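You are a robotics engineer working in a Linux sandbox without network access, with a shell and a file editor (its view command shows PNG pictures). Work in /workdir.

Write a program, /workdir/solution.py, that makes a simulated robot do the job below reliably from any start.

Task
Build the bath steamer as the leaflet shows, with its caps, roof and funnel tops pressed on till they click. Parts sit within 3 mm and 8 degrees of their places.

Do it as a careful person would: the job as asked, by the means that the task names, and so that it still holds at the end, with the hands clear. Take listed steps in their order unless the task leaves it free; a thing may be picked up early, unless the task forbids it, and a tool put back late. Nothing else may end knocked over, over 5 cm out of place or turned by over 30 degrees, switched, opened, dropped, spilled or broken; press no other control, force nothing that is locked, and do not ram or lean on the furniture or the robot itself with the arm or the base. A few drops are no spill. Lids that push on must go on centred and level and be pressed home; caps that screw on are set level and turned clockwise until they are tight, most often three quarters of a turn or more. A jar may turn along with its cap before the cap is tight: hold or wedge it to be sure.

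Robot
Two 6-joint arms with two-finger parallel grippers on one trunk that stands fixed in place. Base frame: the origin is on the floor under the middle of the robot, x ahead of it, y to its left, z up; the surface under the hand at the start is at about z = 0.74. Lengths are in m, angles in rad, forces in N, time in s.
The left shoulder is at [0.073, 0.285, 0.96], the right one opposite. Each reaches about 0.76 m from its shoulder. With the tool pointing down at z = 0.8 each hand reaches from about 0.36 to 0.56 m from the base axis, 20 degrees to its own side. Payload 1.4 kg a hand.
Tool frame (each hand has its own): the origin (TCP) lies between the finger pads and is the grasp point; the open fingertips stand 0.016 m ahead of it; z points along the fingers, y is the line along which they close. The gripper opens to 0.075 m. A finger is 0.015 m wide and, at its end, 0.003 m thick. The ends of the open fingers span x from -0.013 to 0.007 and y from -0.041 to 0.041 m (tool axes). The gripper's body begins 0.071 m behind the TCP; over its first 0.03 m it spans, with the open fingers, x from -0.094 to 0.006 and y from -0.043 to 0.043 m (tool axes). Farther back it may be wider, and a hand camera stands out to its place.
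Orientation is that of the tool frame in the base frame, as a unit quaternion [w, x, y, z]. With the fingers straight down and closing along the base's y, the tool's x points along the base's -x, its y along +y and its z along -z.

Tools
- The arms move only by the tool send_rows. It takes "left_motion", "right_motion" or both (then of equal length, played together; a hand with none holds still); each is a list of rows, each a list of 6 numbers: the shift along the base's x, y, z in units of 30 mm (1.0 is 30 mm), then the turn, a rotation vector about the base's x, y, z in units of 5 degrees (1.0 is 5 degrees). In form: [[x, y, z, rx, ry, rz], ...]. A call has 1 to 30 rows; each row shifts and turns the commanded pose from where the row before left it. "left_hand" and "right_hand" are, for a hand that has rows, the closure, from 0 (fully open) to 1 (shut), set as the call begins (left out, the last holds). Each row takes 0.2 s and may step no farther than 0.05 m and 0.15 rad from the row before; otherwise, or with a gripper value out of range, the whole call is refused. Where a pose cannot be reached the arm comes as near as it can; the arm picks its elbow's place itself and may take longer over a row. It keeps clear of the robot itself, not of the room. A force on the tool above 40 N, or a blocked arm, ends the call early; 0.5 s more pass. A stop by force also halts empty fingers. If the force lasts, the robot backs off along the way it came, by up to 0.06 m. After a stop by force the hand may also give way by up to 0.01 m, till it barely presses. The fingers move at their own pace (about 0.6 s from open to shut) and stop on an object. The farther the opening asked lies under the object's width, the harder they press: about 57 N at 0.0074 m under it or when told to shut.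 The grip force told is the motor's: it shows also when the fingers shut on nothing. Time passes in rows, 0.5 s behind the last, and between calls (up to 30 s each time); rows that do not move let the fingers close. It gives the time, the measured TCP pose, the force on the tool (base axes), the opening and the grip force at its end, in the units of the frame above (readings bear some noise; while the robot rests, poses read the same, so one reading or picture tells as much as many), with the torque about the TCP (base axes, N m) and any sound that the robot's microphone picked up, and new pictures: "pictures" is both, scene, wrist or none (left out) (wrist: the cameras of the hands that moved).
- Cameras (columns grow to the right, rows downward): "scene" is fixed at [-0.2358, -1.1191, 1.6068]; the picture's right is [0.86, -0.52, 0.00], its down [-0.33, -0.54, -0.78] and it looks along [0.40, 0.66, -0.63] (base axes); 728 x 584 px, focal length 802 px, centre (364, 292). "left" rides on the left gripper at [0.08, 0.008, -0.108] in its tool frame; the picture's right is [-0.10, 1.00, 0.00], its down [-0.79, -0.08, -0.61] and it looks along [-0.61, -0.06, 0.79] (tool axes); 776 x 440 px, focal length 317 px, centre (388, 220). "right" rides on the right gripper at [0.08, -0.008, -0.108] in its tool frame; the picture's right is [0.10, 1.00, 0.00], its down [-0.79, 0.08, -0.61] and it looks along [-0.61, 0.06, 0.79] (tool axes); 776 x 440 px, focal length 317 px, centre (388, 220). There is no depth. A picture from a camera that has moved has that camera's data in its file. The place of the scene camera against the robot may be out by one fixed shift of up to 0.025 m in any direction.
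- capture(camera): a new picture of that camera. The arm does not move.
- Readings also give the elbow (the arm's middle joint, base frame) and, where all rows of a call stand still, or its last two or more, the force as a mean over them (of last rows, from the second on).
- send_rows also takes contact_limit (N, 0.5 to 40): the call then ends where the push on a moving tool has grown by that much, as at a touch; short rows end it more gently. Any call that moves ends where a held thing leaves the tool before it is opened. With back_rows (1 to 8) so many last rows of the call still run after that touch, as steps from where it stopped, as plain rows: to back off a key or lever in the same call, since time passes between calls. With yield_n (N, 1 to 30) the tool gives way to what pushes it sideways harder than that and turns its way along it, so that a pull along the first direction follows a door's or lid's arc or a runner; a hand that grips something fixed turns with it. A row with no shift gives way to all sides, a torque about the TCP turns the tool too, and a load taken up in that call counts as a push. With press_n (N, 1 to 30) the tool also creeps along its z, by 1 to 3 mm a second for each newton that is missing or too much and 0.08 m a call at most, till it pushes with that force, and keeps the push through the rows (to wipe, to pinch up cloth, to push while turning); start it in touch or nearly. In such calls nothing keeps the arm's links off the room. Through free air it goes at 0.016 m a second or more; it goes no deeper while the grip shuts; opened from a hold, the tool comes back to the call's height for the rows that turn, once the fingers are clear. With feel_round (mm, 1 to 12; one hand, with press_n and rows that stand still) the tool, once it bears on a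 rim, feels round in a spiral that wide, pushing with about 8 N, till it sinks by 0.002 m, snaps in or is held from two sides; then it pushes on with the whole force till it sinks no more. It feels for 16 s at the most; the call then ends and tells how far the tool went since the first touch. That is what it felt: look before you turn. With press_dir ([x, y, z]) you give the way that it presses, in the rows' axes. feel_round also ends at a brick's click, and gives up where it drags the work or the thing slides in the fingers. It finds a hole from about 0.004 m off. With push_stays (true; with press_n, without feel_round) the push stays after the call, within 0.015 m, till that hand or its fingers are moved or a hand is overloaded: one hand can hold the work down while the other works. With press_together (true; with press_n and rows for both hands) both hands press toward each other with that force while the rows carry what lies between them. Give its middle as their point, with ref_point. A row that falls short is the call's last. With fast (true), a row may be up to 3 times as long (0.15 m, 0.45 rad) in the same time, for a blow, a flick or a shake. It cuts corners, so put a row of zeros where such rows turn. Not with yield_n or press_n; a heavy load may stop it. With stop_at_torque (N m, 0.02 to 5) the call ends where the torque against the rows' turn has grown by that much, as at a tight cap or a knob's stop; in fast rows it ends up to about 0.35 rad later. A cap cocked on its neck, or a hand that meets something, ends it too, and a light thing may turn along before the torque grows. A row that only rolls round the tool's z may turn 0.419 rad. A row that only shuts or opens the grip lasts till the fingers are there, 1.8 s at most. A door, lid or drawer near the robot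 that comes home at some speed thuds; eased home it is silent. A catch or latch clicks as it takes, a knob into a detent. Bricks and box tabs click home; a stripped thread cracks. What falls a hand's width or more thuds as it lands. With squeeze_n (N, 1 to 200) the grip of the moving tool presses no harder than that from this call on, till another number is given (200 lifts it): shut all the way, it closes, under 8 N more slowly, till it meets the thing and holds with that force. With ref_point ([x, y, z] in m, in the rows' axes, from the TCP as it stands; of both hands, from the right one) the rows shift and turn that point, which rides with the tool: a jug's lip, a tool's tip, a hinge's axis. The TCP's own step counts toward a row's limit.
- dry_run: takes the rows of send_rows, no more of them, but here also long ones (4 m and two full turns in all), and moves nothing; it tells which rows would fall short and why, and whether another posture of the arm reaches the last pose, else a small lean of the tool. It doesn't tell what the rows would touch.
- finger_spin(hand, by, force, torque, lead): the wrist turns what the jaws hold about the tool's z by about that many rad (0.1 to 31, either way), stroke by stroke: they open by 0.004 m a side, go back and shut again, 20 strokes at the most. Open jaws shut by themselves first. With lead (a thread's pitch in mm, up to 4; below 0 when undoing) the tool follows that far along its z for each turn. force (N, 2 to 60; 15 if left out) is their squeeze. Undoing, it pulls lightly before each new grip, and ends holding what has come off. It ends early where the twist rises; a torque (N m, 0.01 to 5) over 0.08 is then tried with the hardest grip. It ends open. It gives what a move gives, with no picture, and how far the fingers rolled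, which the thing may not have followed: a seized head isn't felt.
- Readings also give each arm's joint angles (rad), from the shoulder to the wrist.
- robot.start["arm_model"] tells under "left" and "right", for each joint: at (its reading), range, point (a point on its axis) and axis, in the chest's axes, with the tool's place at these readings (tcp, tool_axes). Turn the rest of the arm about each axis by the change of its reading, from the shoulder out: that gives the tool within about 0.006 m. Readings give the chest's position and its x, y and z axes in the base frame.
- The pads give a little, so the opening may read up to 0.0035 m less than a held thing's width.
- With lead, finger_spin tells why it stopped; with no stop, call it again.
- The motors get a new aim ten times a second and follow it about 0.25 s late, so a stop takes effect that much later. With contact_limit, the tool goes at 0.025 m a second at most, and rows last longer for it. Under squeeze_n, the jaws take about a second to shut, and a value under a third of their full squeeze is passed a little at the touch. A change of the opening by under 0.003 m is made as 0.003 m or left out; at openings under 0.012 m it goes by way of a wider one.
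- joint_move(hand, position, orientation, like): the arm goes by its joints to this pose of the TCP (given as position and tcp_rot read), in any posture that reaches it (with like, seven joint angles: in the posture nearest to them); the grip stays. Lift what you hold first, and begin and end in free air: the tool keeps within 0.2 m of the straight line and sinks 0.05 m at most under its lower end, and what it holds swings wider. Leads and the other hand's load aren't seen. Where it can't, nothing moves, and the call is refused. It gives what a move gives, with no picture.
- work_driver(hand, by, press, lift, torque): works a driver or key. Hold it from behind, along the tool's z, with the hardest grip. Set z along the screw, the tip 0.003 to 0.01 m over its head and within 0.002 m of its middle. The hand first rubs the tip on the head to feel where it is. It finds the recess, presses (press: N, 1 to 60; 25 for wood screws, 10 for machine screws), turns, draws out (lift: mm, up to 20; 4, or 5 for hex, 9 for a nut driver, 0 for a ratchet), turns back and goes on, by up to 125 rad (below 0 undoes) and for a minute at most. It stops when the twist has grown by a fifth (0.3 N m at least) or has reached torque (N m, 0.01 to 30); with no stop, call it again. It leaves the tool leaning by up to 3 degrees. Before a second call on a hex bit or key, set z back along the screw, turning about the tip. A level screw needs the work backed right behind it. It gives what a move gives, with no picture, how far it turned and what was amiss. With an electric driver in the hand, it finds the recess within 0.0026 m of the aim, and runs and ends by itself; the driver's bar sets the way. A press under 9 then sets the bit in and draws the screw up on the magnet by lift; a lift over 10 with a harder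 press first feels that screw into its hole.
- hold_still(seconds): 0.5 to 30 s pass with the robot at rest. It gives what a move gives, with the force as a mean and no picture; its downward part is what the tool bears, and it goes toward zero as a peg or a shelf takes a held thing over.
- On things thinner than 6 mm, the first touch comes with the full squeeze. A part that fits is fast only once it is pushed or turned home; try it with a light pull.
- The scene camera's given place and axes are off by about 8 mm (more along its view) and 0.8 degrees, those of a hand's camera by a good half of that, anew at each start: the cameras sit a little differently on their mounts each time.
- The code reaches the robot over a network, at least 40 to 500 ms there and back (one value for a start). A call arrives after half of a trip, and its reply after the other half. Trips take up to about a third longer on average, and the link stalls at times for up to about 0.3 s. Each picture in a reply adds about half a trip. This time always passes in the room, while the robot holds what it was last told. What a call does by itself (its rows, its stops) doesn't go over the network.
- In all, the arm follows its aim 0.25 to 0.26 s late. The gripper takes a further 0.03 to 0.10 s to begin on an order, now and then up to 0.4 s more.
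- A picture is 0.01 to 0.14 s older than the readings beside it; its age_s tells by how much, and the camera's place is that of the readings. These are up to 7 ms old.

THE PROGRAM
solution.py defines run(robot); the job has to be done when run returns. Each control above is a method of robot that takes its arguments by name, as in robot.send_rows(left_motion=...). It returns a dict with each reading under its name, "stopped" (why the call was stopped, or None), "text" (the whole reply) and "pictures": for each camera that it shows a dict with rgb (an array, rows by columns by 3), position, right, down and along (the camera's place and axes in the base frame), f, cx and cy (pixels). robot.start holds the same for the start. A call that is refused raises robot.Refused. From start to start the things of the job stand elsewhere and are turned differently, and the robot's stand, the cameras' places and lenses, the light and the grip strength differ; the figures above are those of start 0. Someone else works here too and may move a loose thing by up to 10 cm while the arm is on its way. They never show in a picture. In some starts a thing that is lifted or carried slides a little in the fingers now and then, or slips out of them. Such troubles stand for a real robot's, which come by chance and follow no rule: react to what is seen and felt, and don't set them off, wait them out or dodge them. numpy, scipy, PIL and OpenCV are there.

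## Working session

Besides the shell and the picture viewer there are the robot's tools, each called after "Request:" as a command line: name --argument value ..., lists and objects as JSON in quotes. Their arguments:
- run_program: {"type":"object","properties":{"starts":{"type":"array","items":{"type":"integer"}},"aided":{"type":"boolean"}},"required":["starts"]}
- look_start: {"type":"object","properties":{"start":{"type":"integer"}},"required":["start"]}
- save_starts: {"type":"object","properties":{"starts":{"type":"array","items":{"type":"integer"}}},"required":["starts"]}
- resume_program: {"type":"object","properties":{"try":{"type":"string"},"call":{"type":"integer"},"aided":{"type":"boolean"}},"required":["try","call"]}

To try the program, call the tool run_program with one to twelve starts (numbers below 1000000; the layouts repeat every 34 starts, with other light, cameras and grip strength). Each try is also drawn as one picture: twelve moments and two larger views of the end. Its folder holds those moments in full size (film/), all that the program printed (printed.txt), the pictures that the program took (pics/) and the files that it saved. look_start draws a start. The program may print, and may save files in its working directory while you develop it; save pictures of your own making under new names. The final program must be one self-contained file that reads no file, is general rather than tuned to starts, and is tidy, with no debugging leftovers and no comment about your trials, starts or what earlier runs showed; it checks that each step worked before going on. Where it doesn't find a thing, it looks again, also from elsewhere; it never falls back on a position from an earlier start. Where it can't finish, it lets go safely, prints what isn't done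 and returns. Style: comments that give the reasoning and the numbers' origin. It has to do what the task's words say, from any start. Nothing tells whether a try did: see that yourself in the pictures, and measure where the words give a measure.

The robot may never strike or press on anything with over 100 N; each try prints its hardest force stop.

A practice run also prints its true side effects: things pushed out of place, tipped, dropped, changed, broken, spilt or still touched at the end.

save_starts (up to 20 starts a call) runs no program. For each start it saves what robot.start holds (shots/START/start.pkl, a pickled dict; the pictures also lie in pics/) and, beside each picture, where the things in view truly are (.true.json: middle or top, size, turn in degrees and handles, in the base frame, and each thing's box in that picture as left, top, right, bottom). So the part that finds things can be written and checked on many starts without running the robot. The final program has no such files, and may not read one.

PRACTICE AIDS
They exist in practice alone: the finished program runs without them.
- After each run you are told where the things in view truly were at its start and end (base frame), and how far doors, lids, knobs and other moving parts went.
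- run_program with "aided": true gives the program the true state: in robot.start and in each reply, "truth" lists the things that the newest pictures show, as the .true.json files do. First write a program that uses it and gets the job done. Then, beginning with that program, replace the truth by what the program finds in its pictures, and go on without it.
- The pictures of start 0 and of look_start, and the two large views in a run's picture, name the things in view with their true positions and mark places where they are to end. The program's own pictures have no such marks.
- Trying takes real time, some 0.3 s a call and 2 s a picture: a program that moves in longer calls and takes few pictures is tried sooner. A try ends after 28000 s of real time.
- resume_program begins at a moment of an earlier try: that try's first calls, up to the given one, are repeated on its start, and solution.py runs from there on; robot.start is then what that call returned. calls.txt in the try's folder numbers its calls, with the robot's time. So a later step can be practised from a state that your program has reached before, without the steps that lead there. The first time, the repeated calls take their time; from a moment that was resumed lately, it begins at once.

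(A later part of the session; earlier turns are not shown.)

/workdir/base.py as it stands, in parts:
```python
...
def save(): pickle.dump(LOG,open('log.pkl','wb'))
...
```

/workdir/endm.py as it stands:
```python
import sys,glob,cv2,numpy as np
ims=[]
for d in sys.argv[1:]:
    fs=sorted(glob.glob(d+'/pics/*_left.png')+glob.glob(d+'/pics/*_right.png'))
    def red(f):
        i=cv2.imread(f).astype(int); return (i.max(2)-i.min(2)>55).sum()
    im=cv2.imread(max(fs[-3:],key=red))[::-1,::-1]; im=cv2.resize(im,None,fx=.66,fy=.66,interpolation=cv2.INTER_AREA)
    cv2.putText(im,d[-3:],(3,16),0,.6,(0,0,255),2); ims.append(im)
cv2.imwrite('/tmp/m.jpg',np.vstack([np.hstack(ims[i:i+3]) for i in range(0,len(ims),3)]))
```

```bash
cd /workdir && python3 endm.py runs/042_* ; ls runs/042_start325 runs/042_start325/film; ls runs/042_start325/pics | head -100; cat runs/042_start325/printed.txt; head -c 6000 runs/042_start325/calls.txt
```

```text
runs/042_start325:
calls.txt
film
film.png
pics
printed.txt
solution.py

runs/042_start325/film:
00_0s.png
01_44s.png
02_76s.png
03_150s.png
04_187s.png
05_270s.png
06_340s.png
07_470s.png
08_582s.png
09_806s.png
10_944s.png
11_1089s.png
000_left.json
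000_left.png
000_right.json
000_right.png
000_scene.json
000_scene.png
001_right.json
001_right.png
002_left.json
002_left.png
004_right.json
004_right.png
006_right.json
006_right.png
007_right.json
007_right.png
009_right.json
009_right.png
010_right.json
010_right.png
012_right.json
012_right.png
013_right.json
013_right.png
015_right.json
015_right.png
016_right.json
016_right.png
018_right.json
018_right.png
021_left.json
021_left.png
022_left.json
022_left.png
024_left.json
024_left.png
025_left.json
025_left.png
027_left.json
027_left.png
028_left.json
028_left.png
030_left.json
030_left.png
031_left.json
031_left.png
033_left.json
033_left.png
043_left.json
043_left.png
044_left.json
044_left.png
060_left.json
060_left.png
061_left.json
061_left.png
071_left.json
071_left.png
075_left.json
075_left.png
076_left.json
076_left.png
078_left.json
078_left.png
086_left.json
086_left.png
087_left.json
087_left.png
114_left.json
114_left.png
115_left.json
115_left.png
117_left.json
117_left.png
124_left.json
124_left.png
126_left.json
126_left.png
140_left.json
140_left.png
141_left.json
141_left.png
142_left.json
142_left.png
159_left.json
159_left.png
162_right.json
162_right.png
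163_right.json
163_right.png
171_right.json
171_right.png
172_right.json
172_right.png
187_right.json
187_right.png
190_right.json
190_right.png
194_left.json
194_left.png
Setback: the blue ring slipped out of the fingers.
1 4.4 s send_rows
2 10.3 s send_rows
3 17.1 s send_rows
4 19.9 s send_rows
5 23.1 s send_rows
6 27.4 s send_rows
7 30.2 s send_rows
8 34.0 s send_rows
9 37.5 s send_rows
10 40.5 s send_rows
11 44.1 s send_rows
12 47.0 s send_rows
13 52.4 s send_rows
14 55.4 s send_rows
15 59.0 s send_rows
16 62.9 s send_rows
17 67.9 s send_rows
18 72.8 s send_rows
19 75.8 s send_rows
20 78.8 s send_rows
21 112.8 s send_rows
22 115.1 s send_rows
23 116.3 s send_rows
24 117.5 s send_rows
25 118.2 s send_rows
26 119.0 s send_rows
27 120.2 s send_rows
28 121.2 s send_rows
29 128.0 s send_rows
30 130.2 s send_rows
31 133.2 s send_rows
32 135.2 s send_rows
33 135.9 s send_rows
34 136.7 s send_rows
35 137.7 s send_rows
36 138.4 s send_rows
37 139.2 s send_rows
38 140.0 s send_rows
39 140.8 s send_rows
40 141.6 s send_rows
41 142.3 s send_rows
42 143.1 s send_rows
43 144.1 s send_rows
44 145.5 s send_rows
45 147.4 s send_rows
46 150.1 s send_rows
47 152.0 s send_rows
48 152.7 s send_rows
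49 153.5 s send_rows
50 154.3 s send_rows
51 155.1 s send_rows
52 155.8 s send_rows
53 156.6 s send_rows
54 157.6 s send_rows
55 158.8 s send_rows
56 160.6 s send_rows
57 161.8 s send_rows
58 163.3 s send_rows
59 168.3 s send_rows
60 171.3 s send_rows
61 172.8 s send_rows
62 173.6 s send_rows
63 174.4 s send_rows
64 175.2 s send_rows
65 176.3 s send_rows
66 177.5 s send_rows
67 181.3 s send_rows
68 183.8 s send_rows
69 185.6 s send_rows
70 186.4 s send_rows
71 187.2 s send_rows
72 188.2 s send_rows
73 188.9 s send_rows
74 189.7 s send_rows
75 190.5 s send_rows
76 191.3 s send_rows
77 192.0 s send_rows
78 192.8 s send_rows
79 193.6 s send_rows
80 194.3 s send_rows
81 195.1 s send_rows
82 195.9 s send_rows
83 196.7 s send_rows
84 197.6 s send_rows
85 198.5 s send_rows
86 199.3 s send_rows
87 200.1 s send_rows
88 200.9 s send_rows
89 201.7 s send_rows
90 202.5 s send_rows
91 203.6 s send_rows
92 204.7 s send_rows
93 206.3 s send_rows
94 213.3 s send_rows
95 215.7 s send_rows
96 216.9 s send_rows
97 217.7 s send_rows
98 218.4 s send_rows
99 219.2 s send_rows
100 220.4 s send_rows
101 221.5 s send_rows
102 227.0 s send_rows
103 229.3 s send_rows
104 231.0 s send_rows
105 231.8 s send_rows
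106 232.5 s send_rows
107 233.3 s send_rows
108 234.1 s send_rows
109 234.8 s send_rows
110 235.6 s send_rows
111 236.4 s send_rows
112 237.2 s send_rows
113 237.9 s send_rows
114 238.7 s send_rows
115 239.9 s send_rows
116 241.4 s send_rows
117 247.3 s send_rows
118 249.8 s send_rows
119 251.1 s send_rows
120 251.8 s send_rows
121 252.6 s send_rows
122 253.4 s send_rows
123 254.2 s send_rows
124 254.9 s send_rows
125 255.7 s send_rows
126 256.5 s send_rows
127 257.3 s send_rows
128 258.0 s send_rows
129 258.8 s send_rows
130 259.6 s send_rows
131 260.4 s send_rows
132 261.4 s send_rows
133 262.3 s send_rows
134 264.5 s send_rows
135 270.3 s send_rows
136 276.4 s send_rows
137 278.9 s send_rows
138 280.7 s send_rows
139 281.6 s send_rows
140 282.4 s send_rows
141 283.2 s send_rows
142 284.9 s send_rows
143 286.0 s send_rows
144 290.6 s send_rows
145 293.9 s send_rows
146 295.3 s send_rows
147 296.0 s send_rows
148 296.8 s send_rows
149 297.8 s send_rows
150 298.6 s send_rows
151 299.4 s send_rows
152 300.1 s send_rows
153 300.9 s send_rows
154 301.7 s send_rows
155 302.5 s send_rows
156 303.2 s send_rows
157 306.4 s send_rows
158 307.4 s send_rows
159 308.6 s send_rows
160 310.1 s send_rows
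161 311.6 s send_rows
162 313.2 s send_rows
163 321.8 s send_rows
164 323.6 s send_rows
165 328.2 s send_rows
166 330.6 s send_rows
167 331.8 s send_rows
168 332.9 s send_rows
169 333.7 s send_rows
170 334.5 s send_rows
171 336.2 s send_rows
172 337.3 s send_rows
173 340.3 s send_rows
174 341.6 s send_rows
175 342.3 s send_rows
176 343.1 s send_rows
177 343.9 s send_rows
178 344.7 s send_rows
179 345.5 s send_rows
180 346.3 s send_rows
181 347.6 s send_rows
182 349.3 s send_rows
183 353.8 s send_rows
184 360.5 s send_rows
185 365.3 s send_rows
186 366.6 s send_rows
187 367.7 s send_rows
188 368.5 s send_rows
189 369.3 s send_rows
190 371.0 s send_rows
191 372.1 s send_rows
192 376.3 s send_rows
193 379.8 s send_rows
194 381.1 s send_rows
195 381.9 s send_rows
196 382.7 s send_rows
197 383.4 s send_rows
198 384.2 s send_rows
199 385.0 s send_rows
200 385.8 s send_rows
201 387.9 s send_rows
202 388.9 s send_rows
203 390.1 s send_rows
204 391.4 s send_rows
205 392.6 s send_rows
206 394.4 s send_rows
207 402.3 s send_rows
208 404.9 s send_rows
209 406.4 s send_rows
210 407.2 s send_rows
211 407.9 s send_rows
212 408.7 s send_rows
213 409.9 s send_rows
214 410.9 s send_rows
215 415.8 s send_rows
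216 418.3 s send_rows
217 419.7 s send_rows
218 420.5 s send_rows
219 421.3 s send_rows
220 422.0 s send_rows
221 422.8 s send_rows
222 423.6 s send_rows
223 424.4 s send_rows
224 426.3 s send_rows
225 427.3 s send_rows
226 428.5 s send_rows
227 429.9 s send_rows
228 431.1 s send_rows
229 432.7 s send_rows
230 442.1 s send_rows
231 443.3 s send_rows
232 446.1 s send_rows
233 447.5 s send_rows
234 448.2 s send_rows
235 449.0 s send_rows
236 449.8 s send_rows
237 450.9 s send_rows
238 452.1 s send_rows
239 455.0 s send_rows
240 456.6 s send_rows
241 465.4 s send_rows
242 468.2 s send_rows
243 469.8 s send_rows
244 470.5 s send_rows
245 471.3 s send_rows
246 472.1 s send_rows
247 473.3 s send_rows
248 474.4 s send_rows
249 479.4 s send_rows
250 482.2 s send_rows
251 483.9 s send_rows
252 484.7 s send_rows
253 485.4 s send_rows
254 486.2 s send_rows
255 487.0 s send_rows
256 487.8 s send_rows
257 488.6 s send_rows
258 490.5 s send_rows
259 491.5 s send_rows
260 492.7 s send_rows
261 494.3 s send_rows
262 495.3 s send_rows
263 496.7 s send_rows
264 504.2 s send_rows
265 507.1 s send_rows
266 508.6 s send_rows
267 509.4 s send_rows
268 510.2 s send_rows
269 511.1 s send_rows
270 512.0 s send_rows
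271 512.8 s send_rows
272 513.6 s send_rows
273 514.3 s send_rows
274 515.5 s send_rows
275 516.7 s send_rows
276 521.4 s send_rows
277 524.0 s send_rows
278 525.5 s send_rows
279 526.3 s s
```

View /workdir/runs/042_start325/film.png

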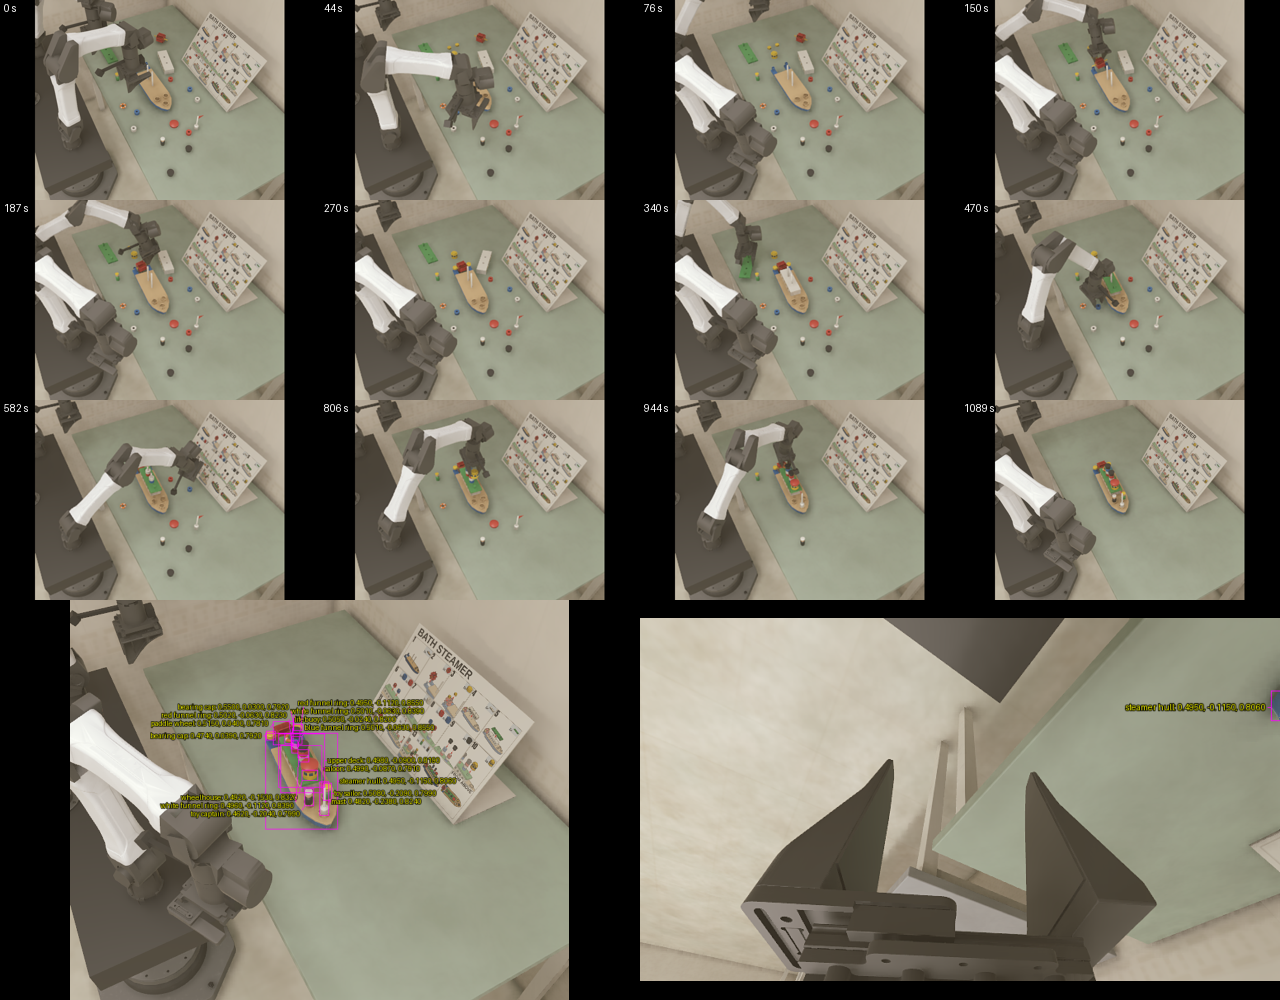

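```bash
cd /workdir && cat mont.py | head -30; python3 - <<'E'
from PIL import Image
d='runs/042_start325/pics/'
n=['030','031','033','043','044','060','061','071','075','076','078','086','087','114','115','117']
W,H=776,440
im=Image.new('RGB',(W*2,H*4))
for k,i in enumerate(n[:8]): im.paste(Image.open(d+i+'_left.png'),((k%2)*W,(k//2)*H))
im.save('/tmp/a.jpg',quality=90)
im=Image.new('RGB',(W*2,H*4))
for k,i in enumerate(n[8:]): im.paste(Image.open(d+i+'_left.png'),((k%2)*W,(k//2)*H))
im.save('/tmp/b.jpg',quality=90)
E
grep -n -i "wheel" src/*.py | grep -v wheelhouse | grep -v y_dev
```

```text
import cv2,numpy as np,sys
def mont(ims,cols,scale=1.0):
    ims=[cv2.resize(i,None,fx=scale,fy=scale,interpolation=cv2.INTER_AREA if scale<1 else cv2.INTER_CUBIC) for i in ims]
    h=max(i.shape[0] for i in ims); w=max(i.shape[1] for i in ims)
    rows=(len(ims)+cols-1)//cols
    o=np.zeros((rows*h,cols*w,3),np.uint8)
    for k,i in enumerate(ims):
        o[k//cols*h:k//cols*h+i.shape[0],k%cols*w:k%cols*w+i.shape[1]]=i
    return o
if __name__=='__main__':
    out,cols,scale=sys.argv[1],int(sys.argv[2]),float(sys.argv[3])
    ims=[]
    for f in sys.argv[4:]:
        i=cv2.imread(f); cv2.putText(i,f[-32:],(5,22),0,0.7,(0,0,255),2); ims.append(i)
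    cv2.imwrite(out,mont(ims,cols,scale))
src/b_models.py:5:# pictures. A part's origin is the middle of its foot (the wheel's, of its axle;
src/b_models.py:39:def wheel_shape():
src/b_models.py:68:    "wheel": wheel_shape(),
src/b_models.py:85:ROUND = set(SHAPES) - {"hull", "deck", "saloon", "wheel", "mast"}
src/d_world.py:164:    falls = {**dict.fromkeys(("deck", "hull", "wheel"), ()), "saloon": (aside,),
src/d_world.py:174:    The wheel and a lying mast also roll, and the mast may rest on its tip or not."""
src/d_world.py:175:    axle = thing.frame[:3, 1 if thing.kind == "wheel" else 2]
src/d_world.py:176:    rolls = thing.kind in ("wheel", "mast") and abs(axle[2]) < 0.5
src/d_world.py:180:        return belief(0.6, (0.3, 8 if rolls else 0.3, 1 if thing.kind in ("wheel", *SLABS) else 5), axes)
src/e_plan.py:17:    Seat("wheel", "hull", (POST_X, 0, 40), 15.7),
src/e_plan.py:63:    if kind == "wheel":     # by its side discs with the tips 2 mm clear of the hub, or else across the paddles
src/e_plan.py:115:    if kind == "wheel":
src/e_plan.py:128:    frames = [spun(f, 1) for f in frame @ turns(2)] if kind == "wheel" else frame @ likenesses(kind)
src/e_plan.py:251:                  for yaw in np.arange(0, 1 if level else 180 if kind in ("saloon", "wheel") else 360, 30) * DEG]
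src/e_plan.py:386:    """Holds for sliding a thing over the table. The steamer is gripped by an empty socket or by its wheel and
src/e_plan.py:394:            wheel = grips("wheel")[0]
src/e_plan.py:395:            holds += [wheel._replace(frame=pose(np.array(STEPS[0].at) * MM) @ turn @ wheel.frame)
src/e_plan.py:396:                      for turn in likenesses("wheel")]
src/e_plan.py:418:                     for part in group if part.kind in (thing.kind, "wheel")) for share in np.linspace(0, 1, 9)]
src/f_arm.py:195:        axis = part[:3, 1 if self.held.kind == "wheel" else 2] * (5 * DEG if self.held.kind in ("wheel", "mast") else 0)
```

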